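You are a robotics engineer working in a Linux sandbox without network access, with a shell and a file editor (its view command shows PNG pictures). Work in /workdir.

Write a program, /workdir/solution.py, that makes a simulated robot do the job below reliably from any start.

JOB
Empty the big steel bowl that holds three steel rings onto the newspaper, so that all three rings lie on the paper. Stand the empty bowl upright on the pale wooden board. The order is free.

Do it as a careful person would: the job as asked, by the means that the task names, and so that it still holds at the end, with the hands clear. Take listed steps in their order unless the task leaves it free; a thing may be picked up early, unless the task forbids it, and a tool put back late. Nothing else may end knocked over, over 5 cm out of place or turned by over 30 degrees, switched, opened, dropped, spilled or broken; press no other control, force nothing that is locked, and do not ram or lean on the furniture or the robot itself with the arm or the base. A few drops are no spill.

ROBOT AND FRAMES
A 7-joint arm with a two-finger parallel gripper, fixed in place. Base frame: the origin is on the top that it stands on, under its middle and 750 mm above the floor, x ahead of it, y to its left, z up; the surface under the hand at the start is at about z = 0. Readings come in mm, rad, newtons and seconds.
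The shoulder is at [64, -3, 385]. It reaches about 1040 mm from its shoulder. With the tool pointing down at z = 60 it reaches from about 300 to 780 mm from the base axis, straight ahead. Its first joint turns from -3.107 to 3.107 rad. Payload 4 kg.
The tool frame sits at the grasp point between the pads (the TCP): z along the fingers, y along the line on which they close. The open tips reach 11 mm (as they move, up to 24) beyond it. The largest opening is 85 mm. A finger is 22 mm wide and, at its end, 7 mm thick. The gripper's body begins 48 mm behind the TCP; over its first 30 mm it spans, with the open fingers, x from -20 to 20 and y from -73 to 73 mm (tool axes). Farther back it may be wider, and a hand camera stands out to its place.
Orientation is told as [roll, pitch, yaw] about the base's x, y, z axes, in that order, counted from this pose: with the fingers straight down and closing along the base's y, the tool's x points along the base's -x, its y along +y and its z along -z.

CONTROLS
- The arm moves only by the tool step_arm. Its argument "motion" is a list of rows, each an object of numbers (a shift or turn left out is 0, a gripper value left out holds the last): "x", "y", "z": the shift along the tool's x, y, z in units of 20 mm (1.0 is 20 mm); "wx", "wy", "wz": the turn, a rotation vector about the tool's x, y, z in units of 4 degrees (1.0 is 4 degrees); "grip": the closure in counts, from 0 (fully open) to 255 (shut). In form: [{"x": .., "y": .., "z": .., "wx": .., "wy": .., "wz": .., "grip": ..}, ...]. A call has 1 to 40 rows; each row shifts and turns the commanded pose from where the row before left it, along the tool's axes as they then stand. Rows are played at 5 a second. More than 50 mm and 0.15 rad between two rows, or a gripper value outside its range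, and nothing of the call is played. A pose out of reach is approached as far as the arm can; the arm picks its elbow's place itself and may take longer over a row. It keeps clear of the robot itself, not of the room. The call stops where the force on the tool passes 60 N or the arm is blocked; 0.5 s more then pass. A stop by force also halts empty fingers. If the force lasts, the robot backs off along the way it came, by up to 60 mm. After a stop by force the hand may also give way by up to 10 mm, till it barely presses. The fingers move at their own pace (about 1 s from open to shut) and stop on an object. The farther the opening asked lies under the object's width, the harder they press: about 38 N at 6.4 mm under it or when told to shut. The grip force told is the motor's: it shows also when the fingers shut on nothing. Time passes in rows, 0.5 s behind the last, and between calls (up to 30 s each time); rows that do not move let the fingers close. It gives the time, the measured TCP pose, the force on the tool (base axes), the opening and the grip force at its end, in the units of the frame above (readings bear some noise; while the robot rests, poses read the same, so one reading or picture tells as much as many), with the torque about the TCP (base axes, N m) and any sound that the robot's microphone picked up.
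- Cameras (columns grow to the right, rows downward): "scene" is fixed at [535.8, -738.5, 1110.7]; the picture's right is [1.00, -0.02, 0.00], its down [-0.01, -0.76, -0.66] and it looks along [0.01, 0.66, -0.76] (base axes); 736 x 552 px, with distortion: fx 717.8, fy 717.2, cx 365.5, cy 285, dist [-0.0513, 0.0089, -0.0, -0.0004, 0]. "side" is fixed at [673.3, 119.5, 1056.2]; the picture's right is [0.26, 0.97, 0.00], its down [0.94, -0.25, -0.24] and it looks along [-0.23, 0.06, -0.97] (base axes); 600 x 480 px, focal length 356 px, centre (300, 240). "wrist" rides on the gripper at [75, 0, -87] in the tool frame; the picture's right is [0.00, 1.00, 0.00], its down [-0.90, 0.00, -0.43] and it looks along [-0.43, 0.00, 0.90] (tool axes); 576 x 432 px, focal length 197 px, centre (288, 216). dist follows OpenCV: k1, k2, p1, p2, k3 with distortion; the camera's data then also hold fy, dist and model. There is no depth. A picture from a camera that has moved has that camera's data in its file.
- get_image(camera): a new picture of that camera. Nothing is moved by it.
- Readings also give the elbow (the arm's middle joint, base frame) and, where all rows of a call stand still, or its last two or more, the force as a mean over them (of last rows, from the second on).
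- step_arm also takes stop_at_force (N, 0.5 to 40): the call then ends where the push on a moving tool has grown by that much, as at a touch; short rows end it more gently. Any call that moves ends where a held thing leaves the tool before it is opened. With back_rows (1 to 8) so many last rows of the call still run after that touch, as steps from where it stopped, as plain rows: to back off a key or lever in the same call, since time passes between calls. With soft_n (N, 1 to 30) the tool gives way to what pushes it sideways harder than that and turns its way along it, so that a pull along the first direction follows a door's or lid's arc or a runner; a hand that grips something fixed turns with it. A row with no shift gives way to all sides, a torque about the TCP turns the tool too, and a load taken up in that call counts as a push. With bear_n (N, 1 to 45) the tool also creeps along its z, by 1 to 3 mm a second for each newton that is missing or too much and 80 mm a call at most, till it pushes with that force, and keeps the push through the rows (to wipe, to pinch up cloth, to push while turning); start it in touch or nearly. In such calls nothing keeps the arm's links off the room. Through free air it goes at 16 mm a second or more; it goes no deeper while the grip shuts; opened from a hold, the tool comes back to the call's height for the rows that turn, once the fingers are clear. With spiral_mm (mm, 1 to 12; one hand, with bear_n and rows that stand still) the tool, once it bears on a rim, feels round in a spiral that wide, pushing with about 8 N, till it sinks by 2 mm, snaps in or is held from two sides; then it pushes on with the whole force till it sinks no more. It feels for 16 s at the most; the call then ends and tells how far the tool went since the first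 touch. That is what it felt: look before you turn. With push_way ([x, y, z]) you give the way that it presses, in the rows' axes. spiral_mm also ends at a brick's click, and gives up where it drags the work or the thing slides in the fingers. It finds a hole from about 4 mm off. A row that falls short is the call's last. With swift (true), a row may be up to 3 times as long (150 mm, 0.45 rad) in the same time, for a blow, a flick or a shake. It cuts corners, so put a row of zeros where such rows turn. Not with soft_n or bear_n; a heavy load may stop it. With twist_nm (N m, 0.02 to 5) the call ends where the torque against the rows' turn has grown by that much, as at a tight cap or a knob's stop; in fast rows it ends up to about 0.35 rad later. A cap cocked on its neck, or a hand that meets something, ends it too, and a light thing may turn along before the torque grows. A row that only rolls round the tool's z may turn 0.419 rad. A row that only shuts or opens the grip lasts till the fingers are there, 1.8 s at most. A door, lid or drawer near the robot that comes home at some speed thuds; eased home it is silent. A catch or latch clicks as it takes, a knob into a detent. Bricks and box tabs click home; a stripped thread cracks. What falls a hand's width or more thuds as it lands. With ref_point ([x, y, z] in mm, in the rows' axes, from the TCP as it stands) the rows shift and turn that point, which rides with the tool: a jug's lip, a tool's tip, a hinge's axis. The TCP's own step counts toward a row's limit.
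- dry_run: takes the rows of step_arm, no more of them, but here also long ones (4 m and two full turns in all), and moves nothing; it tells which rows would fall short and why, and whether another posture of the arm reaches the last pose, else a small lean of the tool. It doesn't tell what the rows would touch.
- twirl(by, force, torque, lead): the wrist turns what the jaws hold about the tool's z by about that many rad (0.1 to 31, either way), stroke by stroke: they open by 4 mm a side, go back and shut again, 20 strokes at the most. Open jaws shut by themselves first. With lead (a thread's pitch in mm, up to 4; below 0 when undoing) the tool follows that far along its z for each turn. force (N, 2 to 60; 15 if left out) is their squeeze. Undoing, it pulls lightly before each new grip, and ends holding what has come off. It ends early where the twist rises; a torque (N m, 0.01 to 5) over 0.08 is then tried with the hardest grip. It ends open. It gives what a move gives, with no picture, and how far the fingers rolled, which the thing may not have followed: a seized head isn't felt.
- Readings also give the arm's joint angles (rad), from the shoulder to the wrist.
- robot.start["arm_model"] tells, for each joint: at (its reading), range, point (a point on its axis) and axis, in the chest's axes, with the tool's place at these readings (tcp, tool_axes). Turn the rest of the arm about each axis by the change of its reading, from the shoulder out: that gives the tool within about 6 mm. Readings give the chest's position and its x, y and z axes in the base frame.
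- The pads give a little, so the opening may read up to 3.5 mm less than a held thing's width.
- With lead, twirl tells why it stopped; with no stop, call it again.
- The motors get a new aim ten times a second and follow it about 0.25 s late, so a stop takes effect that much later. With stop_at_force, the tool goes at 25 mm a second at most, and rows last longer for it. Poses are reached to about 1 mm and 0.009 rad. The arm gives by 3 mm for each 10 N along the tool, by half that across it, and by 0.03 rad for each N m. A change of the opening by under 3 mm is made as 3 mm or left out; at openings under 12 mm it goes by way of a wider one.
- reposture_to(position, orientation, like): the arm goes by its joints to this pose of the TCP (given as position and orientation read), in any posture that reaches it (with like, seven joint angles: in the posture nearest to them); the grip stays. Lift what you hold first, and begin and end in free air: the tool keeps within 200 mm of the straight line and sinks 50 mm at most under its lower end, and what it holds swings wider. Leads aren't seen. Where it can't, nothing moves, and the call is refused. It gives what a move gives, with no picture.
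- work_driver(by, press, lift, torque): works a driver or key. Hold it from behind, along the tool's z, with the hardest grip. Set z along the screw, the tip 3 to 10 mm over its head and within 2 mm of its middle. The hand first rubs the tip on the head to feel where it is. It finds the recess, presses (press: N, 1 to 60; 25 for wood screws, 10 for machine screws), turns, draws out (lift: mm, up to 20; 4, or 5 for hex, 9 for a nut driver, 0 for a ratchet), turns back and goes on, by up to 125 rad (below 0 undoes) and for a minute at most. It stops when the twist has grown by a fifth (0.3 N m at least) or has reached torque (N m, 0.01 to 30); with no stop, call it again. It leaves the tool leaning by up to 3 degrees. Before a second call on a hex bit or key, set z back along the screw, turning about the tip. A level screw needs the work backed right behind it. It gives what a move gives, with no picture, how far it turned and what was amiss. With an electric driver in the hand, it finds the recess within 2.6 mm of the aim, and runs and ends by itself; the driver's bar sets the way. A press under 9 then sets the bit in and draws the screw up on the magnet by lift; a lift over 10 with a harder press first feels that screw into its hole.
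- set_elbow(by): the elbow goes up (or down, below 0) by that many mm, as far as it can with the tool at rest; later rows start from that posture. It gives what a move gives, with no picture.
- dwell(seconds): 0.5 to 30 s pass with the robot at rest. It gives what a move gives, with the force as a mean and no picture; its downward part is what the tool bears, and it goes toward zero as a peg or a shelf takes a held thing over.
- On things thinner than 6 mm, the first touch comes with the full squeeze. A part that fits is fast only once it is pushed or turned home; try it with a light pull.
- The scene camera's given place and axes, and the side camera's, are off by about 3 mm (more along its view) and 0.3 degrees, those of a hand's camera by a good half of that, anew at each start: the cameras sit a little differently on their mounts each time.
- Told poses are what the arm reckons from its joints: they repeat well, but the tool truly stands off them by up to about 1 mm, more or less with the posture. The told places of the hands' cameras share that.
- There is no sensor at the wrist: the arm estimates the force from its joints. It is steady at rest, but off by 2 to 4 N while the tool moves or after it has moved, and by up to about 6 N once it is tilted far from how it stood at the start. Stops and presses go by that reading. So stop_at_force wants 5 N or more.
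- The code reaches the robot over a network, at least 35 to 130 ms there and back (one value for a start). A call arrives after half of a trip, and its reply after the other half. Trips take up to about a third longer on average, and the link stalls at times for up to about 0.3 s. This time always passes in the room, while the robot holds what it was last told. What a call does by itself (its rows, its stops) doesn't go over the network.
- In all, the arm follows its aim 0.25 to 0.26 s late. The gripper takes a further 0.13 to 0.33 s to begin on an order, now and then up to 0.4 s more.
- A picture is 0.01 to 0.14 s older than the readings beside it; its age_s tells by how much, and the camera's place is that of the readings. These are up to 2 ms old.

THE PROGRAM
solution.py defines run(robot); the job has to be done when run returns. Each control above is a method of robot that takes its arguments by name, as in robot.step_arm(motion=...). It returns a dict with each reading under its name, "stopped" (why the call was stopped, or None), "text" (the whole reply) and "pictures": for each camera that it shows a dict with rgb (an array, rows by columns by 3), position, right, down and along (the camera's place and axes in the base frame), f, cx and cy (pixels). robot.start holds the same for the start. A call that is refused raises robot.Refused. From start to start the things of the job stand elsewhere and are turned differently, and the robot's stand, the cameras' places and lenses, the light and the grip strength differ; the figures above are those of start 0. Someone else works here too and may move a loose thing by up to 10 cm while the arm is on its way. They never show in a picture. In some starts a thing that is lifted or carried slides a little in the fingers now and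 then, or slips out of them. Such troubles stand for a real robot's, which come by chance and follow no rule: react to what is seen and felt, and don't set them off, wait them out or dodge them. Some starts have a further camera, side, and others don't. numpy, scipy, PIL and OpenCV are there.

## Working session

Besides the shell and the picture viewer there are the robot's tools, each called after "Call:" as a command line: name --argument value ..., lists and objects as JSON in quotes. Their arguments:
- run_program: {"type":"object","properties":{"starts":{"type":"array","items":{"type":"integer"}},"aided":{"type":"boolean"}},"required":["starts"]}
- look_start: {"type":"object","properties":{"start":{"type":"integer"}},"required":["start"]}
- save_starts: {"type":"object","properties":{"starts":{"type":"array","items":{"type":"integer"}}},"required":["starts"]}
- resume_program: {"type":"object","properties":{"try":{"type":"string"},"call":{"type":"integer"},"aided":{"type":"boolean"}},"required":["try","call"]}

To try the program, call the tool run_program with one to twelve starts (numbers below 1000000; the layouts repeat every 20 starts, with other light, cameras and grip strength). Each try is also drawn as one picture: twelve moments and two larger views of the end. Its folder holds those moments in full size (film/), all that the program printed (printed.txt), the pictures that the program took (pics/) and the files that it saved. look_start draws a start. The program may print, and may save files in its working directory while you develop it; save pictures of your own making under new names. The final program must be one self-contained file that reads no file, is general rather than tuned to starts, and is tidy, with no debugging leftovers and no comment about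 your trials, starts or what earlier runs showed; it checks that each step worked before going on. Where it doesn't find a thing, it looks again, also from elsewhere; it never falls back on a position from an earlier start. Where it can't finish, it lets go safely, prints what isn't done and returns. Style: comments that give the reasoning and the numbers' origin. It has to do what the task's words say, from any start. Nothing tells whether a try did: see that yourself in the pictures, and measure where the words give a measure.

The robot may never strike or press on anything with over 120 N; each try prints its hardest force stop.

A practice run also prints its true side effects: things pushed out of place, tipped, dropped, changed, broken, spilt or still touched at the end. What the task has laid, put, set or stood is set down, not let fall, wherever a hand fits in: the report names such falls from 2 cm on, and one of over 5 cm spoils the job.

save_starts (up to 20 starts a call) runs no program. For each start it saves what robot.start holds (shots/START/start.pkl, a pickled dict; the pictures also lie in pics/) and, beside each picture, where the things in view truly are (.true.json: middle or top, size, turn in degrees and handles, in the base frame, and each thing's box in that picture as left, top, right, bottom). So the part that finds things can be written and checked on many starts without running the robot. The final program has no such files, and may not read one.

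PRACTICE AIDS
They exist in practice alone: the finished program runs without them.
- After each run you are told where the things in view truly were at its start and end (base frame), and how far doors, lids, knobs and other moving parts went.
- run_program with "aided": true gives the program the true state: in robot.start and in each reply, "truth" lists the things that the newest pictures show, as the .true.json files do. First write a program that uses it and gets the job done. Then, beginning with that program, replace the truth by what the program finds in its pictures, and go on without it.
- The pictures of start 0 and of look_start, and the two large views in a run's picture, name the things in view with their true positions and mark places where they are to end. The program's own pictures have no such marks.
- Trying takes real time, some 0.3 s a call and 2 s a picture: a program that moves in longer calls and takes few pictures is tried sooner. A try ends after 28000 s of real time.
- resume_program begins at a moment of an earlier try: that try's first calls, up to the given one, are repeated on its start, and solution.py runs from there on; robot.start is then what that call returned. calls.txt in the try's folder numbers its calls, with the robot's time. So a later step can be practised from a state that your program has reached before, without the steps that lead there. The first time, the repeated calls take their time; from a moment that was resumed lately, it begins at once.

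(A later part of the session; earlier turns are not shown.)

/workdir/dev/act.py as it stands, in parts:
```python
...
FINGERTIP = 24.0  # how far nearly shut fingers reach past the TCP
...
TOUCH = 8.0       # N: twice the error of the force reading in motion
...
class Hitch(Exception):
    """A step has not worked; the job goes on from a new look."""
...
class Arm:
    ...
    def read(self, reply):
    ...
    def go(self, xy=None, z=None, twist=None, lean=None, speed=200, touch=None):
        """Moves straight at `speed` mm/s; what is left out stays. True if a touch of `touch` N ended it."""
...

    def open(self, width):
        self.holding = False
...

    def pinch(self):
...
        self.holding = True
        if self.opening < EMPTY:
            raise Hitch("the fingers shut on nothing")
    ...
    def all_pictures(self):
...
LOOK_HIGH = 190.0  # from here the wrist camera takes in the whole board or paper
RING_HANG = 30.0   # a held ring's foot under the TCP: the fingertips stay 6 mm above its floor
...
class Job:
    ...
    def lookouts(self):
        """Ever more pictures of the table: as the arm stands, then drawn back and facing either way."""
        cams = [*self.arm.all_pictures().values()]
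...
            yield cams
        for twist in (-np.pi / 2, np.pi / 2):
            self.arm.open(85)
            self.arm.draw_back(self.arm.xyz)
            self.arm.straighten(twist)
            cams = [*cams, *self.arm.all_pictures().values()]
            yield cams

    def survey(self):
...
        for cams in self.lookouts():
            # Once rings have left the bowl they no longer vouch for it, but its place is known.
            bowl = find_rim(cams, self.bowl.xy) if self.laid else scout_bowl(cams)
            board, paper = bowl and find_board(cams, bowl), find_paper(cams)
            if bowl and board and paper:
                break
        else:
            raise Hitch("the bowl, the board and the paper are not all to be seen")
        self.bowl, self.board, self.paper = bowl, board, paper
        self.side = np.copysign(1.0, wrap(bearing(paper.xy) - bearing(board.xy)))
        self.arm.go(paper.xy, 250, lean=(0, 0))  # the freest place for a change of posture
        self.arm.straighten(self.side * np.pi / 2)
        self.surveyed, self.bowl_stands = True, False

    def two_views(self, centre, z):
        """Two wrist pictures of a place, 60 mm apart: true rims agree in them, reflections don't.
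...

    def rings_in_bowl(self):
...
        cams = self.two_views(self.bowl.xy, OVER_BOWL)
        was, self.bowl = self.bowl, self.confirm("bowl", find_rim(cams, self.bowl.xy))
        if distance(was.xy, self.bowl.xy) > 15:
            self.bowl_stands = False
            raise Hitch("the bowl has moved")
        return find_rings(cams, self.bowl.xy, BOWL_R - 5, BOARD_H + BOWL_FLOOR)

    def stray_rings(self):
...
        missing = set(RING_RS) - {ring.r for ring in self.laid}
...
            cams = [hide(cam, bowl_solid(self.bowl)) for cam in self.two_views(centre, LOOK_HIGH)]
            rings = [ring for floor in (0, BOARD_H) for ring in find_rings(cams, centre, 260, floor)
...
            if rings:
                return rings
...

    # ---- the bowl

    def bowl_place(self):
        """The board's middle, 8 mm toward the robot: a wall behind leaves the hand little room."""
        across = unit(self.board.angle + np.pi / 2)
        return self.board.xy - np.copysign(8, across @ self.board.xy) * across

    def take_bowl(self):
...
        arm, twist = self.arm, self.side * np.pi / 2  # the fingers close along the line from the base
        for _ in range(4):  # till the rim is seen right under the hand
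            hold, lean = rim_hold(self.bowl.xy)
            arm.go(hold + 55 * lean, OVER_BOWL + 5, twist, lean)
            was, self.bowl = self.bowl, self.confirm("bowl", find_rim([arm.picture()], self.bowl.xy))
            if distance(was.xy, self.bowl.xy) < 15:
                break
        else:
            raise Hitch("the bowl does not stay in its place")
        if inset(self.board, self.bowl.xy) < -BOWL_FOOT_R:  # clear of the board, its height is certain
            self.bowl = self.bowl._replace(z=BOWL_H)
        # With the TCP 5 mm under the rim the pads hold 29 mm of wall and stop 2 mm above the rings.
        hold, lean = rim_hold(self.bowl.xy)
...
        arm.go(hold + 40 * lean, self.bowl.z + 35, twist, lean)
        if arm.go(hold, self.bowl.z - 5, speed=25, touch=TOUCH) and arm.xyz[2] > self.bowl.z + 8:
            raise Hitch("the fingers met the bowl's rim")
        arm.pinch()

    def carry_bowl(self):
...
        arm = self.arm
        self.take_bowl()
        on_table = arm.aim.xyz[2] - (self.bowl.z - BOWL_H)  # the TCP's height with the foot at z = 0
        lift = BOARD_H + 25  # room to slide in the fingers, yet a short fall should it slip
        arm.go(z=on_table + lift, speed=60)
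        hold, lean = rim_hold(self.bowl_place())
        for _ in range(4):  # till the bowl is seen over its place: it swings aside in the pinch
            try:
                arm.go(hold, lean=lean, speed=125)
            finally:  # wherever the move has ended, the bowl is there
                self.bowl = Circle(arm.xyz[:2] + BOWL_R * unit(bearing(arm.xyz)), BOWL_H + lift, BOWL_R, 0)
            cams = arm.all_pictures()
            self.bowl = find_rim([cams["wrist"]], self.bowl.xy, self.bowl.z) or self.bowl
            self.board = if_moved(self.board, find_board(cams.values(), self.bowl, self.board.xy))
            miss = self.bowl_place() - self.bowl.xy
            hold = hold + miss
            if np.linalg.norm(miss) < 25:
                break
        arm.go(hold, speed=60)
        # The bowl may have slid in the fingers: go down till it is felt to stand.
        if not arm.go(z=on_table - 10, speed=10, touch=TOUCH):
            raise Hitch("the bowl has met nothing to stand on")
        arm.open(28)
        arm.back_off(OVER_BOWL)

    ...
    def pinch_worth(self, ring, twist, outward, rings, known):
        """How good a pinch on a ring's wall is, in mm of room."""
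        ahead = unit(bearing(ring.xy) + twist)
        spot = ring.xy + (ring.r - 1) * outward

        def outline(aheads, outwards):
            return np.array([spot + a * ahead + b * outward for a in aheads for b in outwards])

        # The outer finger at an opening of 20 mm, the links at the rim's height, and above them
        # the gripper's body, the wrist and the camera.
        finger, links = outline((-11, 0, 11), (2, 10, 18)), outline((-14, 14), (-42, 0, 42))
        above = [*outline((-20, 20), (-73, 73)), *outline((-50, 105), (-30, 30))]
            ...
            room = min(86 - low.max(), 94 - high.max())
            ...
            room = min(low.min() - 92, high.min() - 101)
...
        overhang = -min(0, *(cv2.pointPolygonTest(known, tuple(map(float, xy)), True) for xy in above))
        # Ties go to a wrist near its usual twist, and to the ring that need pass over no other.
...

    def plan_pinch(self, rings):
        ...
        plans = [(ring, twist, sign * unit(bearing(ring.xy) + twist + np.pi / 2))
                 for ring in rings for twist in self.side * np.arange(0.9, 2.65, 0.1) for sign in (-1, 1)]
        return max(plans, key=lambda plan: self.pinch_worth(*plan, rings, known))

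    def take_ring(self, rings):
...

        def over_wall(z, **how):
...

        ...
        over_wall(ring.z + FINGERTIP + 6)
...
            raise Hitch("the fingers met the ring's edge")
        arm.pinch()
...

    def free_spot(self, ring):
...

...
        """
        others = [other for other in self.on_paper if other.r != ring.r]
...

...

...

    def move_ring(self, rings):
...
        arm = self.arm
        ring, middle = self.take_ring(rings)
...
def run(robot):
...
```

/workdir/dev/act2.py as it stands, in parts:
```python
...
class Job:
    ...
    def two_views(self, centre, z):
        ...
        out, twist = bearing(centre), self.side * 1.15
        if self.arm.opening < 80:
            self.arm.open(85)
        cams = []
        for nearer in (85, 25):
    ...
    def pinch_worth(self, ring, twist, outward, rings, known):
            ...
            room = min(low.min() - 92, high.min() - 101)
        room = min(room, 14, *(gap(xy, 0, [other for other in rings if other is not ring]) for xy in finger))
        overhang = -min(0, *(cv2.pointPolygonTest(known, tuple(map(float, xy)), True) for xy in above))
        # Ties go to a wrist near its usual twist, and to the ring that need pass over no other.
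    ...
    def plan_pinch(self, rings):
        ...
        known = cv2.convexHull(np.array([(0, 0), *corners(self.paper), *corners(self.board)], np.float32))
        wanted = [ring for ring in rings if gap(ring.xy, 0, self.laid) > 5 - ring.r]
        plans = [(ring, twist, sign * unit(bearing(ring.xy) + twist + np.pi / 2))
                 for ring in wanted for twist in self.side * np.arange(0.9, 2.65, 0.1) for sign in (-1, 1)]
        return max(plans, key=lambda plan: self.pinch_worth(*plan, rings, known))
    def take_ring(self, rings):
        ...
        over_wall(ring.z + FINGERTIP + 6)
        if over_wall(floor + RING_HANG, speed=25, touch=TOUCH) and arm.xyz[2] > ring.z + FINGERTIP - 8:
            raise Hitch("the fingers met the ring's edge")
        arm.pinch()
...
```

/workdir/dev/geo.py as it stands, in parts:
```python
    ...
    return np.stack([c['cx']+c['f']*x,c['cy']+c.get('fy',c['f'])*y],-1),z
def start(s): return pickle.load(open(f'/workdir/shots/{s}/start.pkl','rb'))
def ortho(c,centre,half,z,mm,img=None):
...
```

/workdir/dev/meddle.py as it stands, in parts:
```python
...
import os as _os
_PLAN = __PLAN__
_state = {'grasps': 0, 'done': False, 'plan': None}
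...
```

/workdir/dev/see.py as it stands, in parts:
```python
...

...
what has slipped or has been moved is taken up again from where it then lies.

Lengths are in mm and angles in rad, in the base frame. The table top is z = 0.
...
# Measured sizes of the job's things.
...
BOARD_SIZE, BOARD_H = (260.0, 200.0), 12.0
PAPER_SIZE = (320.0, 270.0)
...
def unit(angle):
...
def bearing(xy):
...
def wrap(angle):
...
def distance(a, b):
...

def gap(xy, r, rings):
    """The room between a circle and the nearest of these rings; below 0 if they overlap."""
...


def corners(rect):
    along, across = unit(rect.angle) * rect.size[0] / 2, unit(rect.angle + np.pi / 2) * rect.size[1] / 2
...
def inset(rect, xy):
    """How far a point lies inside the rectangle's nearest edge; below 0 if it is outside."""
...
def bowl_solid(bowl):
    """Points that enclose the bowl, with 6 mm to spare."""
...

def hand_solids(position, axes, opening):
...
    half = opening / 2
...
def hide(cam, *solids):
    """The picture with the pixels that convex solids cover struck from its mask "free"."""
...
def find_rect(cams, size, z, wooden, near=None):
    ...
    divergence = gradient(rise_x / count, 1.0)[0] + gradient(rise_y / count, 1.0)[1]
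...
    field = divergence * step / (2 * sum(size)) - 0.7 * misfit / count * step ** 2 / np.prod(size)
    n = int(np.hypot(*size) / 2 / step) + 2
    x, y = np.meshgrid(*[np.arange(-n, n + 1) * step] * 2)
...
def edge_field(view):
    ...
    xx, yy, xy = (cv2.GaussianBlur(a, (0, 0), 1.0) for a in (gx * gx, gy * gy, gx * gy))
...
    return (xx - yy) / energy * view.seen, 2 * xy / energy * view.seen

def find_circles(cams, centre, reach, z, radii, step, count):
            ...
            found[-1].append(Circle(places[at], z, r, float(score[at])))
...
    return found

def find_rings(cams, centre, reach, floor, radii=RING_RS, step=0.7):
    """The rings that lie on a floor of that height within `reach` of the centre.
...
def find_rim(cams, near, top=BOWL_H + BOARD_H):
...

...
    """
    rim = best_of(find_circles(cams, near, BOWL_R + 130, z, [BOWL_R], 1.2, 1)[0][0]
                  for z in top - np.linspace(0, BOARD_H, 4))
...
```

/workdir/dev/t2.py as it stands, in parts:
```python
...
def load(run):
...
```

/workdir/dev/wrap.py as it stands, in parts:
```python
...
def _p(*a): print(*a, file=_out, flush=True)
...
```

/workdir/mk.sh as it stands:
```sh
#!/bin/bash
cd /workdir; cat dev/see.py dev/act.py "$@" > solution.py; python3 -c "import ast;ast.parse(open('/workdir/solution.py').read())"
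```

Call:
run_program --starts '[108,109,110,111,112,113,114,115,117,118,119,120]' --aided true

```text
start 108: the program ran to its end; ended at 179 s after 116 calls; force stops 0; side effects: none; picture: runs/016_start108/film.png
truly, at the start (base frame, mm): small ring form middle [798.0, 28.0, 17.0], turned 55.0 degrees; newspaper sheet middle [545.0, -155.0, 0.0], its own corners [[335.0, -149.0, 0.0], [573.0, -363.0, 1.0], [754.0, -162.0, 0.0], [516.0, 52.0, 1.0]], 100% lying open; middle ring form middle [749.0, -33.0, 17.0], turned 55.0 degrees; big ring form middle [720.0, 35.0, 17.0], turned 55.0 degrees; big steel bowl middle [755.0, 16.0, 30.0], turned 55.0 degrees; drying board top [612.0, 244.0, 12.0], turned -45.0 degrees; small clay slab middle [335.0, 132.0, 24.0]; large clay slab middle [324.0, 146.0, 11.0]; wide steel plate middle [315.0, 139.0, 10.0], turned -45.0 degrees; drying board middle [612.0, 244.0, 6.0], turned -45.0 degrees; clay scrap middle [254.0, 408.0, 7.0]; clay spatula middle [220.0, 414.0, 24.0], turned 47.0 degrees
truly, at the end (base frame, mm): small ring form middle [600.0, -165.0, 13.0], turned -5.0 degrees; newspaper sheet middle [545.0, -155.0, 0.0], its own corners [[335.0, -149.0, 0.0], [573.0, -363.0, 1.0], [754.0, -162.0, 0.0], [516.0, 52.0, 1.0]], 100% lying open; middle ring form middle [538.0, -214.0, 13.0], turned -19.0 degrees; big ring form middle [496.0, -140.0, 13.0], turned -25.0 degrees; big steel bowl middle [611.0, 237.0, 42.0], turned 72.0 degrees; drying board top [612.0, 244.0, 12.0], turned -45.0 degrees; small clay slab middle [335.0, 132.0, 24.0]; large clay slab middle [324.0, 146.0, 11.0]; wide steel plate middle [315.0, 139.0, 10.0], turned -45.0 degrees
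truly, parts that move: wheel head turns from 0 (shut) to 360 (open) degrees: 0 at the start, 0 to 0 on the way, 0 at the end
Done: the three rings lie on the paper and the empty bowl stands on the board.

start 109: the program ran to its end; ended at 170 s after 116 calls; force stops 0; side effects: none; picture: runs/016_start109/film.png
truly, at the start (base frame, mm): small ring form middle [771.0, 103.0, 17.0], turned 46.0 degrees; newspaper sheet middle [474.0, -85.0, 0.0], its own corners [[265.0, -78.0, 0.0], [502.0, -292.0, 1.0], [683.0, -91.0, 0.0], [445.0, 123.0, 1.0]], 100% lying open; middle ring form middle [713.0, 50.0, 17.0], turned 46.0 degrees; big ring form middle [694.0, 122.0, 17.0], turned 46.0 degrees; big steel bowl middle [726.0, 97.0, 30.0], turned 46.0 degrees; drying board top [571.0, 302.0, 12.0], turned -44.0 degrees; wheel head middle [675.0, -279.0, 65.0], turned to 0.0 degrees (shut 0.0, open 360.0); banding wheel middle [675.0, -279.0, 23.0], turned -45.0 degrees; chalk powder bowl middle [817.0, -88.0, 18.0], turned -45.0 degrees; ball stylus middle [903.0, 33.0, 79.0], turned -45.0 degrees; flat modelling stick middle [921.0, 70.0, 83.0], turned -45.0 degrees
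truly, at the end (base frame, mm): small ring form middle [527.0, -91.0, 13.0], turned -7.0 degrees; newspaper sheet middle [474.0, -85.0, 0.0], its own corners [[265.0, -78.0, 0.0], [502.0, -292.0, 1.0], [683.0, -91.0, 0.0], [445.0, 123.0, 1.0]], 100% lying open; middle ring form middle [467.0, -139.0, 13.0], turned -19.0 degrees; big ring form middle [420.0, -64.0, 13.0], turned -22.0 degrees; big steel bowl middle [561.0, 300.0, 42.0], turned 66.0 degrees; drying board top [571.0, 302.0, 12.0], turned -44.0 degrees; wheel head middle [675.0, -279.0, 65.0], turned to 0.0 degrees (shut 0.0, open 360.0); small clay slab middle [264.0, 202.0, 24.0]; banding wheel middle [675.0, -279.0, 23.0], turned -45.0 degrees; large clay slab middle [253.0, 216.0, 11.0]; wide steel plate middle [244.0, 210.0, 10.0], turned -45.0 degrees
truly, parts that move: wheel head turns from 0 (shut) to 360 (open) degrees: 0 at the start, 0 to 0 on the way, 0 at the end
Done: the three rings lie on the paper and the empty bowl stands on the board.

start 110: the program ran to its end; ended at 189 s after 116 calls; force stops 0; side effects: none; picture: runs/016_start110/film.png
truly, at the start (base frame, mm): small ring form middle [849.0, 40.0, 17.0], turned 58.0 degrees; newspaper sheet middle [545.0, -155.0, 0.0], its own corners [[335.0, -149.0, 0.0], [573.0, -363.0, 1.0], [754.0, -162.0, 0.0], [516.0, 52.0, 1.0]], 100% lying open; middle ring form middle [803.0, -24.0, 17.0], turned 58.0 degrees; big ring form middle [770.0, 42.0, 17.0], turned 58.0 degrees; big steel bowl middle [807.0, 25.0, 30.0], turned 58.0 degrees; drying board top [612.0, 244.0, 12.0], turned -45.0 degrees; small clay slab middle [335.0, 132.0, 24.0]; large clay slab middle [324.0, 146.0, 11.0]; wide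 steel plate middle [315.0, 139.0, 10.0], turned -45.0 degrees; drying board middle [612.0, 244.0, 6.0], turned -45.0 degrees; clay scrap middle [254.0, 408.0, 7.0]
truly, at the end (base frame, mm): small ring form middle [490.0, -142.0, 13.0], turned 4.0 degrees; newspaper sheet middle [545.0, -155.0, 0.0], its own corners [[335.0, -149.0, 0.0], [573.0, -363.0, 1.0], [754.0, -162.0, 0.0], [516.0, 52.0, 1.0]], 100% lying open; middle ring form middle [537.0, -210.0, 13.0], turned -27.0 degrees; big ring form middle [600.0, -148.0, 13.0], turned -29.0 degrees; big steel bowl middle [608.0, 237.0, 42.0], turned 79.0 degrees; drying board top [612.0, 244.0, 12.0], turned -45.0 degrees; small clay slab middle [335.0, 132.0, 24.0]; large clay slab middle [324.0, 146.0, 11.0]; wide steel plate middle [315.0, 139.0, 10.0], turned -45.0 degrees
truly, parts that move: wheel head turns from 0 (shut) to 360 (open) degrees: 0 at the start, 0 to 0 on the way, 0 at the end
Done: the three rings lie on the paper and the empty bowl stands on the board.

start 111: the program ran to its end; ended at 188 s after 116 calls; force stops 0; side effects: none; picture: runs/016_start111/film.png
truly, at the start (base frame, mm): small ring form middle [743.0, 103.0, 17.0], turned 118.0 degrees; newspaper sheet middle [509.0, -120.0, 0.0], its own corners [[300.0, -113.0, 0.0], [538.0, -328.0, 1.0], [718.0, -127.0, 0.0], [481.0, 87.0, 1.0]], 100% lying open; middle ring form middle [774.0, 32.0, 17.0], turned 118.0 degrees; big ring form middle [701.0, 36.0, 17.0], turned 118.0 degrees; big steel bowl middle [734.0, 59.0, 30.0], turned 117.0 degrees; drying board top [576.0, 279.0, 12.0], turned -45.0 degrees; small clay slab middle [300.0, 167.0, 24.0]; large clay slab middle [288.0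, 181.0, 11.0]; wide steel plate middle [280.0, 174.0, 10.0], turned -45.0 degrees; drying board middle [576.0, 279.0, 6.0], turned -45.0 degrees; clay scrap middle [218.0, 443.0, 7.0]; clay spatula middle [185.0, 449.0, 24.0], turned 46.0 degrees; yellow flower bunch middle [62.0, 516.0, 355.0], turned -45.0 degrees; rough clay lump middle [332.0, 600.0, 37.0]; deep steel plate middle [259.0, 537.0, 12.0], turned -45.0 degrees; clay ball middle [181.0, 521.0, 21.0]
truly, at the end (base frame, mm): small ring form middle [501.0, -173.0, 13.0], turned 57.0 degrees; newspaper sheet middle [509.0, -120.0, 0.0], its own corners [[300.0, -113.0, 0.0], [538.0, -328.0, 1.0], [718.0, -127.0, 0.0], [481.0, 87.0, 1.0]], 100% lying open; middle ring form middle [562.0, -127.0, 13.0], turned 130.0 degrees; big ring form middle [460.0, -101.0, 13.0], turned 70.0 degrees; big steel bowl middle [575.0, 272.0, 42.0], turned 141.0 degrees; drying board top [576.0, 279.0, 12.0], turned -45.0 degrees; small clay slab middle [300.0, 167.0, 24.0]; large clay slab middle [288.0, 181.0, 11.0]; wide steel plate middle [280.0, 174.0, 10.0], turned -45.0 degrees; wheel head middle [711.0, -315.0, 65.0], turned to 0.0 degrees (shut 0.0, open 360.0)
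truly, parts that move: wheel head turns from 0 (shut) to 360 (open) degrees: 0 at the start, 0 to 0 on the way, 0 at the end
Done: the three rings lie on the paper and the empty bowl stands on the board.

start 112: the program ran to its end; ended at 178 s after 116 calls; force stops 0; side effects: none; picture: runs/016_start112/film.png
truly, at the start (base frame, mm): small ring form middle [734.0, 103.0, 17.0], turned 145.0 degrees; newspaper sheet middle [509.0, -120.0, 0.0], its own corners [[300.0, -113.0, 0.0], [538.0, -327.0, 1.0], [718.0, -127.0, 0.0], [481.0, 87.0, 1.0]], 100% lying open; middle ring form middle [795.0, 54.0, 17.0], turned 145.0 degrees; big ring form middle [728.0, 24.0, 17.0], turned 145.0 degrees; big steel bowl middle [747.0, 60.0, 30.0], turned 145.0 degrees; drying board top [576.0, 280.0, 12.0], turned -45.0 degrees; wheel head middle [711.0, -314.0, 65.0], turned to 0.0 degrees (shut 0.0, open 360.0); banding wheel middle [711.0, -314.0, 23.0], turned -45.0 degrees
truly, at the end (base frame, mm): small ring form middle [567.0, -121.0, 13.0], turned 96.0 degrees; newspaper sheet middle [509.0, -120.0, 0.0], its own corners [[300.0, -113.0, 0.0], [538.0, -327.0, 1.0], [718.0, -127.0, 0.0], [481.0, 87.0, 1.0]], 100% lying open; middle ring form middle [459.0, -89.0, 13.0], turned 96.0 degrees; big ring form middle [501.0, -172.0, 13.0], turned 140.0 degrees; big steel bowl middle [570.0, 274.0, 42.0], turned 167.0 degrees; drying board top [576.0, 280.0, 12.0], turned -45.0 degrees; small clay slab middle [299.0, 167.0, 24.0]; large clay slab middle [288.0, 181.0, 11.0]; wide steel plate middle [280.0, 175.0, 10.0], turned -45.0 degrees; wheel head middle [711.0, -314.0, 65.0], turned to 0.0 degrees (shut 0.0, open 360.0)
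truly, parts that move: wheel head turns from 0 (shut) to 360 (open) degrees: 0 at the start, 0 to 0 on the way, 0 at the end
Done: the three rings lie on the paper and the empty bowl stands on the board.

start 113: the program ran to its end; ended at 171 s after 116 calls; force stops 0; side effects: none; picture: runs/016_start113/film.png
truly, at the start (base frame, mm): small ring form middle [754.0, 96.0, 17.0], turned -121.0 degrees; newspaper sheet middle [509.0, -120.0, 0.0], its own corners [[300.0, -113.0, 0.0], [538.0, -327.0, 1.0], [718.0, -127.0, 0.0], [481.0, 87.0, 1.0]], 100% lying open; middle ring form middle [798.0, 160.0, 17.0], turned -121.0 degrees; big ring form middle [832.0, 95.0, 17.0], turned -121.0 degrees; big steel bowl middle [795.0, 111.0, 30.0], turned -121.0 degrees; drying board top [576.0, 280.0, 12.0], turned -45.0 degrees; wheel head middle [711.0, -314.0, 65.0], turned to 0.0 degrees (shut 0.0, open 360.0); banding wheel middle [711.0, -314.0, 23.0], turned -45.0 degrees
truly, at the end (base frame, mm): small ring form middle [502.0, -175.0, 13.0], turned -125.0 degrees; newspaper sheet middle [509.0, -120.0, 0.0], its own corners [[300.0, -113.0, 0.0], [538.0, -327.0, 1.0], [718.0, -127.0, 0.0], [481.0, 87.0, 1.0]], 100% lying open; middle ring form middle [561.0, -127.0, 13.0], turned 162.0 degrees; big ring form middle [453.0, -107.0, 13.0], turned 178.0 degrees; big steel bowl middle [571.0, 276.0, 42.0], turned -106.0 degrees; drying board top [576.0, 280.0, 12.0], turned -45.0 degrees; small clay slab middle [299.0, 167.0, 24.0]; large clay slab middle [288.0, 181.0, 11.0]; wide steel plate middle [280.0, 175.0, 10.0], turned -45.0 degrees; wheel head middle [711.0, -314.0, 65.0], turned to 0.0 degrees (shut 0.0, open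 360.0)
truly, parts that move: wheel head turns from 0 (shut) to 360 (open) degrees: 0 at the start, 0 to 0 on the way, 0 at the end
Done: the three rings lie on the paper and the empty bowl stands on the board.

start 114: the program ran to its end; ended at 176 s after 116 calls; force stops 0; side effects: none; picture: runs/016_start114/film.png
truly, at the start (base frame, mm): small ring form middle [687.0, 134.0, 17.0], turned -130.0 degrees; newspaper sheet middle [474.0, -85.0, 0.0], its own corners [[265.0, -78.0, 0.0], [502.0, -292.0, 1.0], [683.0, -92.0, 0.0], [445.0, 123.0, 1.0]], 100% lying open; middle ring form middle [741.0, 191.0, 17.0], turned -130.0 degrees; big ring form middle [765.0, 121.0, 17.0], turned -130.0 degrees; big steel bowl middle [731.0, 143.0, 30.0], turned -130.0 degrees; drying board top [541.0, 315.0, 12.0], turned -45.0 degrees; chalk powder bowl middle [817.0, -88.0, 18.0], turned -45.0 degrees; wheel head middle [675.0, -279.0, 65.0], turned to 0.0 degrees (shut 0.0, open 360.0); ball stylus middle [903.0, 32.0, 79.0], turned -45.0 degrees; drying board middle [541.0, 315.0, 6.0], turned -45.0 degrees; flat modelling stick middle [921.0, 70.0, 83.0], turned -45.0 degrees; banding wheel middle [675.0, -279.0, 23.0], turned -45.0 degrees; pointed modelling stick middle [945.0, 35.0, 86.0], turned -45.0 degrees; tool tumbler middle [923.0, 46.0, 49.0], turned -45.0 degrees; small clay slab middle [264.0, 202.0, 24.0]
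truly, at the end (base frame, mm): small ring form middle [527.0, -87.0, 13.0], turned 176.0 degrees; newspaper sheet middle [474.0, -85.0, 0.0], its own corners [[265.0, -78.0, 0.0], [502.0, -292.0, 1.0], [683.0, -92.0, 0.0], [445.0, 123.0, 1.0]], 100% lying open; middle ring form middle [429.0, -49.0, 13.0], turned 174.0 degrees; big ring form middle [462.0, -137.0, 13.0], turned 157.0 degrees; big steel bowl middle [539.0, 308.0, 42.0], turned -112.0 degrees; drying board top [541.0, 315.0, 12.0], turned -45.0 degrees; wheel head middle [675.0, -279.0, 65.0], turned to 0.0 degrees (shut 0.0, open 360.0); small clay slab middle [264.0, 202.0, 24.0]; banding wheel middle [675.0, -279.0, 23.0], turned -45.0 degrees; large clay slab middle [253.0, 216.0, 11.0]; wide steel plate middle [244.0, 210.0, 10.0], turned -45.0 degrees
truly, parts that move: wheel head turns from 0 (shut) to 360 (open) degrees: 0 at the start, 0 to 0 on the way, 0 at the end
Done: the three rings lie on the paper and the empty bowl stands on the board.

start 115: the program ran to its end; ended at 169 s after 116 calls; force stops 0; side effects: none; picture: runs/016_start115/film.png
truly, at the start (base frame, mm): small ring form middle [725.0, 22.0, 17.0], turned -147.0 degrees; newspaper sheet middle [544.0, -156.0, 0.0], its own corners [[335.0, -149.0, 0.0], [573.0, -363.0, 1.0], [754.0, -162.0, 0.0], [516.0, 52.0, 1.0]], 100% lying open; middle ring form middle [793.0, 59.0, 17.0], turned -147.0 degrees; big ring form middle [795.0, -14.0, 17.0], turned -147.0 degrees; big steel bowl middle [769.0, 17.0, 30.0], turned -148.0 degrees; drying board top [612.0, 244.0, 12.0], turned -45.0 degrees; wheel head middle [746.0, -350.0, 65.0], turned to 0.0 degrees (shut 0.0, open 360.0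); banding wheel middle [746.0, -350.0, 23.0], turned -45.0 degrees
truly, at the end (base frame, mm): small ring form middle [496.0, -139.0, 13.0], turned 168.0 degrees; newspaper sheet middle [544.0, -156.0, 0.0], its own corners [[335.0, -149.0, 0.0], [573.0, -363.0, 1.0], [754.0, -162.0, 0.0], [516.0, 52.0, 1.0]], 100% lying open; middle ring form middle [599.0, -132.0, 13.0], turned 161.0 degrees; big ring form middle [537.0, -207.0, 13.0], turned 150.0 degrees; big steel bowl middle [606.0, 236.0, 42.0], turned -121.0 degrees; drying board top [612.0, 244.0, 12.0], turned -45.0 degrees; small clay slab middle [335.0, 131.0, 24.0]; large clay slab middle [324.0, 145.0, 11.0]; wide steel plate middle [315.0, 139.0, 10.0], turned -45.0 degrees
truly, parts that move: wheel head turns from 0 (shut) to 360 (open) degrees: 0 at the start, 0 to 0 on the way, 0 at the end
Done: the three rings lie on the paper and the empty bowl stands on the board.

start 117: the program ran to its end; ended at 174 s after 116 calls; force stops 0; side effects: none; picture: runs/016_start117/film.png
truly, at the start (base frame, mm): small ring form middle [738.0, 188.0, 17.0], turned 132.0 degrees; newspaper sheet middle [474.0, -85.0, 0.0], its own corners [[265.0, -78.0, 0.0], [502.0, -292.0, 1.0], [683.0, -91.0, 0.0], [445.0, 123.0, 1.0]], 100% lying open; middle ring form middle [787.0, 127.0, 17.0], turned 132.0 degrees; big ring form middle [715.0, 112.0, 17.0], turned 132.0 degrees; big steel bowl middle [741.0, 143.0, 30.0], turned 132.0 degrees; drying board top [541.0, 315.0, 12.0], turned -45.0 degrees; wheel head middle [675.0, -279.0, 65.0], turned to 0.0 degrees (shut 0.0, open 360.0); banding wheel middle [675.0, -279.0, 23.0], turned -45.0 degrees; chalk powder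 bowl middle [817.0, -88.0, 18.0], turned -45.0 degrees
truly, at the end (base frame, mm): small ring form middle [464.0, -138.0, 13.0], turned 59.0 degrees; newspaper sheet middle [474.0, -85.0, 0.0], its own corners [[265.0, -78.0, 0.0], [502.0, -292.0, 1.0], [683.0, -91.0, 0.0], [445.0, 123.0, 1.0]], 100% lying open; middle ring form middle [421.0, -73.0, 13.0], turned 75.0 degrees; big ring form middle [535.0, -88.0, 13.0], turned 35.0 degrees; big steel bowl middle [539.0, 311.0, 42.0], turned 146.0 degrees; drying board top [541.0, 315.0, 12.0], turned -45.0 degrees; wheel head middle [675.0, -279.0, 65.0], turned to 0.0 degrees (shut 0.0, open 360.0); small clay slab middle [264.0, 202.0, 24.0]; large clay slab middle [253.0, 216.0, 11.0]; wide steel plate middle [244.0, 210.0, 10.0], turned -45.0 degrees
truly, parts that move: wheel head turns from 0 (shut) to 360 (open) degrees: 0 at the start, 0 to 0 on the way, 0 at the end
Done: the three rings lie on the paper and the empty bowl stands on the board.

start 118: the program ran to its end; ended at 192 s after 116 calls; force stops 0; side effects: none; picture: runs/016_start118/film.png
truly, at the start (base frame, mm): small ring form middle [816.0, 119.0, 17.0], turned 154.0 degrees; newspaper sheet middle [545.0, -155.0, 0.0], its own corners [[335.0, -149.0, 0.0], [573.0, -363.0, 1.0], [754.0, -162.0, 0.0], [516.0, 52.0, 1.0]], 100% lying open; middle ring form middle [884.0, 81.0, 17.0], turned 154.0 degrees; big ring form middle [822.0, 41.0, 17.0], turned 154.0 degrees; big steel bowl middle [835.0, 79.0, 30.0], turned 154.0 degrees; drying board top [612.0, 244.0, 12.0], turned -45.0 degrees; drying board middle [612.0, 244.0, 6.0], turned -45.0 degrees; small clay slab middle [335.0, 132.0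, 24.0]; large clay slab middle [324.0, 146.0, 11.0]; wide steel plate middle [315.0, 139.0, 10.0], turned -45.0 degrees
truly, at the end (base frame, mm): small ring form middle [498.0, -141.0, 13.0], turned 85.0 degrees; newspaper sheet middle [545.0, -155.0, 0.0], its own corners [[335.0, -149.0, 0.0], [573.0, -363.0, 1.0], [754.0, -162.0, 0.0], [516.0, 52.0, 1.0]], 100% lying open; middle ring form middle [596.0, -147.0, 13.0], turned 79.0 degrees; big ring form middle [535.0, -210.0, 13.0], turned 134.0 degrees; big steel bowl middle [616.0, 235.0, 42.0], turned 162.0 degrees; drying board top [612.0, 244.0, 12.0], turned -45.0 degrees; small clay slab middle [335.0, 132.0, 24.0]; large clay slab middle [324.0, 146.0, 11.0]; wide steel plate middle [315.0, 139.0, 10.0], turned -45.0 degrees
truly, parts that move: wheel head turns from 0 (shut) to 360 (open) degrees: 0 at the start, 0 to 0 on the way, 0 at the end
Done: the three rings lie on the paper and the empty bowl stands on the board.

start 119: the program ran to its end; ended at 177 s after 112 calls; force stops 0; side effects: none; picture: runs/016_start119/film.png
truly, at the start (base frame, mm): small ring form middle [845.0, 40.0, 17.0], turned -36.0 degrees; newspaper sheet middle [545.0, -155.0, 0.0], its own corners [[335.0, -149.0, 0.0], [573.0, -363.0, 1.0], [754.0, -162.0, 0.0], [516.0, 52.0, 1.0]], 100% lying open; middle ring form middle [785.0, 91.0, 17.0], turned -36.0 degrees; big ring form middle [853.0, 119.0, 17.0], turned -36.0 degrees; big steel bowl middle [833.0, 84.0, 30.0], turned -36.0 degrees; drying board top [612.0, 244.0, 12.0], turned -45.0 degrees; clay scrap middle [254.0, 408.0, 7.0]; clay spatula middle [220.0, 414.0, 24.0], turned 47.0 degrees; clay ball middle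 [216.0, 486.0, 21.0]; deep steel plate middle [294.0, 501.0, 12.0], turned -45.0 degrees; rough clay lump middle [367.0, 565.0, 37.0]; tall vase middle [85.0, 493.0, 214.0], turned -45.0 degrees; large clay slab middle [324.0, 146.0, 11.0]; small clay slab middle [335.0, 132.0, 24.0]; yellow flower bunch middle [97.0, 480.0, 355.0], turned -45.0 degrees; wide steel plate middle [315.0, 139.0, 10.0], turned -45.0 degrees
truly, at the end (base frame, mm): small ring form middle [532.0, -204.0, 13.0], turned -78.0 degrees; newspaper sheet middle [545.0, -155.0, 0.0], its own corners [[335.0, -149.0, 0.0], [573.0, -363.0, 1.0], [754.0, -162.0, 0.0], [516.0, 52.0, 1.0]], 100% lying open; middle ring form middle [596.0, -164.0, 13.0], turned -55.0 degrees; big ring form middle [516.0, -83.0, 13.0], turned -75.0 degrees; big steel bowl middle [602.0, 236.0, 42.0], turned -18.0 degrees; drying board top [612.0, 244.0, 12.0], turned -45.0 degrees; small clay slab middle [335.0, 132.0, 24.0]; large clay slab middle [324.0, 146.0, 11.0]; wide steel plate middle [315.0, 139.0, 10.0], turned -45.0 degrees
truly, parts that move: wheel head turns from 0 (shut) to 360 (open) degrees: 0 at the start, 0 to 0 on the way, 0 at the end
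Looking again: the load slipped out of the fingers.
Done: the three rings lie on the paper and the empty bowl stands on the board.

start 120: the program ran to its end; ended at 179 s after 112 calls; force stops 0; side effects: none; picture: runs/016_start120/film.png
truly, at the start (base frame, mm): small ring form middle [746.0, 91.0, 17.0], turned 109.0 degrees; newspaper sheet middle [509.0, -120.0, 0.0], its own corners [[300.0, -113.0, 0.0], [538.0, -328.0, 1.0], [718.0, -127.0, 0.0], [481.0, 87.0, 1.0]], 100% lying open; middle ring form middle [766.0, 15.0, 17.0], turned 109.0 degrees; big ring form middle [694.0, 31.0, 17.0], turned 109.0 degrees; big steel bowl middle [730.0, 49.0, 30.0], turned 109.0 degrees; drying board top [548.0, 331.0, 12.0], turned 121.0 degrees; small clay slab middle [300.0, 167.0, 24.0]; large clay slab middle [288.0, 181.0, 11.0]; clay scrap middle [218.0, 443.0, 7.0]; wide steel plate middle [280.0, 174.0, 10.0], turned -45.0 degrees; clay spatula middle [185.0, 449.0, 24.0], turned 46.0 degrees; deep steel plate middle [259.0, 537.0, 12.0], turned -45.0 degrees; clay ball middle [181.0, 521.0, 21.0]; drying board middle [548.0, 331.0, 6.0], turned 121.0 degrees; rough clay lump middle [332.0, 600.0, 37.0]; tall vase middle [50.0, 528.0, 214.0], turned -45.0 degrees
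truly, at the end (base frame, mm): small ring form middle [507.0, -173.0, 13.0], turned 52.0 degrees; newspaper sheet middle [509.0, -120.0, 0.0], its own corners [[300.0, -113.0, 0.0], [538.0, -328.0, 1.0], [718.0, -127.0, 0.0], [481.0, 87.0, 1.0]], 100% lying open; middle ring form middle [562.0, -86.0, 13.0], turned 67.0 degrees; big ring form middle [458.0, -110.0, 13.0], turned 22.0 degrees; big steel bowl middle [542.0, 329.0, 42.0], turned 134.0 degrees; drying board top [548.0, 331.0, 12.0], turned 121.0 degrees; small clay slab middle [300.0, 167.0, 24.0]; large clay slab middle [288.0, 181.0, 11.0]; wide steel plate middle [280.0, 174.0, 10.0], turned -45.0 degrees; wheel head middle [711.0, -315.0, 65.0], turned to 0.0 degrees (shut 0.0, open 360.0)
truly, parts that move: wheel head turns from 0 (shut) to 360 (open) degrees: 0 at the start, 0 to 0 on the way, 0 at the end
Looking again: the load slipped out of the fingers.
Done: the three rings lie on the paper and the empty bowl stands on the board.
```

```bash
cd /workdir && python3 dev/audit.py 016 | cut -c1-600
```

```text
016_start108 DONE  51/z14/t0 59/z13/t0 56/z13/t0 bowl 8/z42/t0 maxF 3 bowl 0.36 board 0.44 paper 0.87 ring 0.64
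016_start109 DONE  58/z13/t0 54/z14/t0 53/z13/t1 bowl 10/z42/t0 maxF 5 bowl 0.32 board 0.55 paper 0.78 ring 0.69
016_start110 DONE  55/z13/t0 56/z13/t0 57/z13/t0 bowl 9/z42/t0 maxF 4 bowl 0.35 board 0.50 paper 0.90 ring 0.66
016_start111 DONE  53/z13/t0 53/z14/t0 53/z14/t0 bowl 6/z43/t0 maxF 4 bowl 0.40 board 0.47 paper 0.91 ring 0.66
016_start112 DONE  53/z13/t0 58/z14/t0 58/z13/t1 bowl 8/z42/t0 maxF 4 bowl 0.36 board 0.51 paper 0.83 ring 0.65
016_start113 DONE  57/z13/t0 52/z13/t0 55/z13/t0 bowl 6/z42/t0 maxF 4 bowl 0.39 board 0.59 paper 0.90 ring 0.64
016_start114 DONE  53/z13/t0 58/z13/t0 53/z14/t0 bowl 7/z42/t0 maxF 6 bowl 0.38 board 0.42 paper 0.87 ring 0.70
016_start115 DONE  51/z13/t0 60/z13/t0 52/z13/t0 bowl 10/z43/t1 maxF 4 bowl 0.43 board 0.51 paper 0.86 ring 0.72
      #21 held touch z=72
016_start117 DONE  61/z14/t0 55/z13/t0 54/z13/t0 bowl 4/z42/t0 maxF 4 bowl 0.40 board 0.42 paper 0.89 ring 0.73
016_start118 DONE  56/z13/t0 51/z13/t0 49/z13/t0 bowl 10/z42/t0 maxF 3 bowl 0.38 board 0.51 paper 0.90 ring 0.63
016_start119 DONE  78/z13/t0 52/z13/t0 51/z14/t0 bowl 13/z42/t0 maxF 3 bowl 0.41 board 0.42 paper 0.89 ring 0.72
      #21 held touch z=74; #97 SLIP at [474, -97, 68]; >the load slipped out of the fingers.
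016_start120 DONE  53/z13/t0 63/z13/t0 53/z13/t0 bowl 6/z42/t0 maxF 3 bowl 0.36 board 0.46 paper 0.88 ring 0.69
      #97 SLIP at [544, -99, 69]; >the load slipped out of the fingers.
```

```bash
cd /workdir && cp dev/act.py dev/act2.py && python3 - <<'EOF'
s=open('dev/see.py').read()
s=s.replace('''The bowl starts beyond the reach of a hand that points down, so it is first carried to the
board by its near rim. Then each ring is taken out by its wall and set down on the paper:
poured rings could roll away. Every step begins with a fresh look at how things stand, so
what has slipped or has been moved is taken up again from where it then lies.
''','''The rings may lie beyond the reach of a hand that points down, so the bowl is first carried to
the board by its near rim. Then each ring is taken out by its wall and set down on the paper,
since poured rings could roll away. Every step begins with a fresh look at how things stand, so
what has slipped or has been moved is taken up again from where it then lies.
''')
s=s.replace('''BOWL_R, BOWL_H = 97.0, 60.0         # middle of the rim's 4 mm wide bead, and its height
BOWL_FOOT_R, BOWL_FLOOR = 77.0, 4.0  # the flat foot's radius, and the floor's thickness
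BOWL_TAPER = np.radians(5)          # how far the bowl's wall leans outward
RING_RS, RING_H = (35.0, 28.0, 21.0), 25.0  # outer radii; the walls are 2 mm thick
''','''BOWL_R, BOWL_H = 97.0, 60.0                 # the middle of the rim's 4 mm wide bead, and its height
BOWL_FOOT_R, BOWL_FLOOR = 77.0, 4.0         # the flat foot's radius, and the floor's thickness
BOWL_TAPER = np.radians(5)                  # how far the bowl's wall leans outward
RING_RS, RING_H = (35.0, 28.0, 21.0), 25.0  # outer radii and height; the walls are 2 mm thick
''')
s=s.replace('''def corners(rect):''','''def gap(xy, r, rings):
    """The room between a circle and the nearest of these rings; below 0 if they overlap."""
    return min((distance(xy, ring.xy) - ring.r - r for ring in rings), default=np.inf)


def corners(rect):''')
s=s.replace('''    """Convex point sets that enclose the pads, the finger links and the gripper's body."""''','''    """Convex point sets that enclose the pads, the links and the body: the gripper's sizes plus 2 mm or more."""''')
s=s.replace('''    field = divergence * step / (2 * sum(size)) - 0.7 * misfit / count * step ** 2 / np.prod(size)
''','''    # The share of the outline that shows an edge, less most of the share of the area with the wrong colour.
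    field = divergence * step / (2 * sum(size)) - 0.7 * misfit / count * step ** 2 / np.prod(size)
''')
s=s.replace('''    energy = xx + yy + (0.02 / sigma) ** 2
''','''    energy = xx + yy + (0.02 / sigma) ** 2  # the grain is about 2 % of the brightness
''')
s=s.replace('''            score[np.linalg.norm(places - places[at], axis=-1) < r / 5] = -1
''','''            score[np.linalg.norm(places - places[at], axis=-1) < r / 5] = -1  # the same circle again
''')
s=s.replace('''    """The bowl's rim within 130 mm of `near`, up to a board's thickness under the height `top`."""
''','''    """The bowl's rim, up to a board's thickness under the height `top`.

    It is sought within 130 mm of `near`: someone may have moved it by 100.
    """
''')
open('dev/see.py','w').write(s)

s=open('dev/act.py').read()
s=s.replace('''

def gap(xy, r, rings):
    """The room between a circle and the nearest of these rings; below 0 if they overlap."""
    return min([np.inf] + [distance(xy, ring.xy) - ring.r - r for ring in rings])
''','')
s=s.replace('''    def open(self, width):
        self.holding = False
        self.read(self.robot.step_arm(motion=[{"grip": int(round(255 * (1 - width / 85)))}, {}]))

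    def pinch(self):
        self.open(0)
        self.holding = True
''','''    def open(self, width):
        self.holding = False
        if abs(self.opening - width) > 3:  # the gripper makes no smaller changes
            self.read(self.robot.step_arm(motion=[{"grip": round(255 * (1 - width / 85))}, {}]))

    def pinch(self):
        self.read(self.robot.step_arm(motion=[{"grip": 255}, {}]))
        self.holding = True
''')
s=s.replace('''        if self.arm.opening < 80:
            self.arm.open(85)
''','''        self.arm.open(85)
''')
s=s.replace('''        """Ever more pictures of the table: as the arm stands, then drawn back and facing either way."""
        cams = [*self.arm.all_pictures().values()]
        if self.bowl is None:  # the same kind of view has already misled once otherwise
            yield cams
''','''        """Ever more pictures of the table: as the arm stands, then drawn back and facing either way."""
        cams = [*self.arm.all_pictures().values()]
        if self.bowl is None:  # a thing that has been lost from view is always sought from elsewhere too
            yield cams
''')
s=s.replace('''    def survey(self):
        for cams''','''    def survey(self):
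        """Finds the bowl, the board and the paper, and brings the arm into its working posture."""
        for cams''')
s=s.replace('''    def rings_in_bowl(self):
        cams''','''    def rings_in_bowl(self):
        """The rings on the bowl's floor, once it is seen that the bowl still stands where it was put."""
        cams''')
a=s.index("    def stray_rings(self):");b=s.index("    # ---- the bowl")
s=s[:a]+'''    def stray_rings(self):
        """Searches from the board to beyond the paper for rings that are not in the bowl and don't lie well."""
        missing = set(RING_RS) - {ring.r for ring in self.laid}
        first = self.board.xy - 60 * unit(bearing(self.board.xy))  # clear of the sill
        for share in (0.0, 0.35, 0.7, 1.0, 1.3):  # some 150 mm apart, half of what a look takes in
            centre = first + share * (self.paper.xy - first)
            cams = [hide(cam, bowl_solid(self.bowl)) for cam in self.two_views(centre, LOOK_HIGH)]
            rings = [ring for floor in (0, BOARD_H) for ring in find_rings(cams, centre, 260, floor)
                     if ring.r in missing and (inset(self.board, ring.xy) > 0) == (floor > 0)]
            if rings:
                return rings
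        raise Hitch("a ring is not to be seen lying flat anywhere")

'''+s[b:]
s=s.replace('''    def take_bowl(self):
''','''    def take_bowl(self):
        """Pinches the bowl's wall at the point nearest the base."""
''')
s=s.replace('''        arm.open(28)
        arm.go(hold + 40 * lean, self.bowl.z + 35, twist, lean)
''','''        arm.open(28)  # 12 mm to either side of the wall
        arm.go(hold + 40 * lean, self.bowl.z + 35, twist, lean)
''')
s=s.replace('''    def carry_bowl(self):
''','''    def carry_bowl(self):
        """Carries the bowl to the board, rings and all, and sets it down."""
''')
s=s.replace('''        room = min(room, 14, *(gap(xy, 0, [other for other in rings if other is not ring]) for xy in finger))
''','''        others = [other for other in [*rings, *self.laid] if other is not ring]
        room = min(room, 14, *(gap(xy, 0, others) for xy in finger))  # more than 14 mm is no better
''')
s=s.replace('''        wanted = [ring for ring in rings if gap(ring.xy, 0, self.laid) > 5 - ring.r]
''','')
s=s.replace("for ring in wanted for twist","for ring in rings for twist")
s=s.replace('''        if over_wall(floor + RING_HANG, speed=25, touch=TOUCH) and arm.xyz[2] > ring.z + FINGERTIP - 8:
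''','''        # A ring across the board's edge stops the fingers 6 mm early, and can still be pinched.
        if over_wall(floor + RING_HANG, speed=25, touch=TOUCH) and arm.xyz[2] > floor + RING_HANG + 7:
''')
a=s.index("    def free_spot(self, ring):");b=s.index("    def move_ring(self, rings):")
s=s[:a]+'''    def free_spot(self, ring):
        """A place near the paper's middle with 25 mm for a finger all round, as far from the bowl as can be.

        Three rings fit on a circle of 55 mm, and later ones then pass over none. The wider
        circles are for when a ring that has slipped lies in the way.
        """
        others = [other for other in self.on_paper if other.r != ring.r]
        spots = [(self.paper.xy + r * unit(a), r) for r in (55, 75, 95) for a in np.radians(range(0, 360, 10))]

        def worth(spot):
            xy, r = spot
            return min(gap(xy, ring.r, others), inset(self.paper, xy) - ring.r, 25), -r, distance(xy, self.bowl.xy)

        return max(spots, key=worth)[0]

'''+s[b:]
s=s.replace('''    def move_ring(self, rings):
''','''    def move_ring(self, rings):
        """Takes one of these rings to the paper and sets it down."""
''')
open('dev/act.py','w').write(s)
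EOF
cat > dev/shift.py <<'EOF'

# ---- practice-only: spoil the beliefs as if someone had moved things ----
_SH = __PLAN__
_J = {k: getattr(Job, k) for k in ('carry_bowl', 'move_ring', '__init__', 'survey')}
def _init(self, robot):
    _J['__init__'](self, robot)
    self.plan = dict(_SH[min(_SH, key=lambda p: np.linalg.norm(np.subtract(p, robot.start['position'])))]); _p('  PLAN', self.plan)
def _shift(self, name):
    if name in self.plan:
        t = getattr(self, name); setattr(self, name, t._replace(xy=t.xy + self.plan.pop(name))); _p('  SAID shifted', name)
def _carry(self): _shift(self, 'bowl'); _shift(self, 'board'); _J['carry_bowl'](self)
def _move(self, rings): _shift(self, 'paper'); _J['move_ring'](self, rings)
def _survey(self):
    global find_paper
    real = find_paper; left = [self.plan.pop('blind', 0)]
    def blind(*a):
        left[0] -= 1
        return real(*a) if left[0] < 0 else None
    find_paper = blind
    try: _J['survey'](self)
    finally: find_paper = real
Job.__init__, Job.carry_bowl, Job.move_ring, Job.survey = _init, _carry, _move, _survey
EOF
cat > mkm.py <<'EOF'
import sys,pickle,subprocess
drop,shift=eval(sys.argv[1]),eval(sys.argv[2])
pos=lambda s:tuple(pickle.load(open(f'/workdir/shots/{s}/start.pkl','rb'))['position'])
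S=set(drop)|set(shift)
open('/tmp/meddle.py','w').write(open('/workdir/dev/meddle.py').read().replace('__PLAN__',repr({pos(s):drop.get(s,(99,0,0)) for s in S}))+open('/workdir/dev/shift.py').read().replace('__PLAN__',repr({pos(s):shift.get(s,{}) for s in S})))
subprocess.run(['/workdir/mk.sh','dev/wrap.py','/tmp/meddle.py'])
EOF
python3 mkm.py "{30:(2,4,0.75),31:(2,2,0.7),36:(2,4,0.8)}" "{32:{'bowl':(-70,70),'paper':(-64,64)},33:{'board':(64,-64),'blind':2},34:{'bowl':(-70,-70),'board':(-64,-64),'paper':(64,64)},36:{'blind':1}}"
```

```text
(no output)
```

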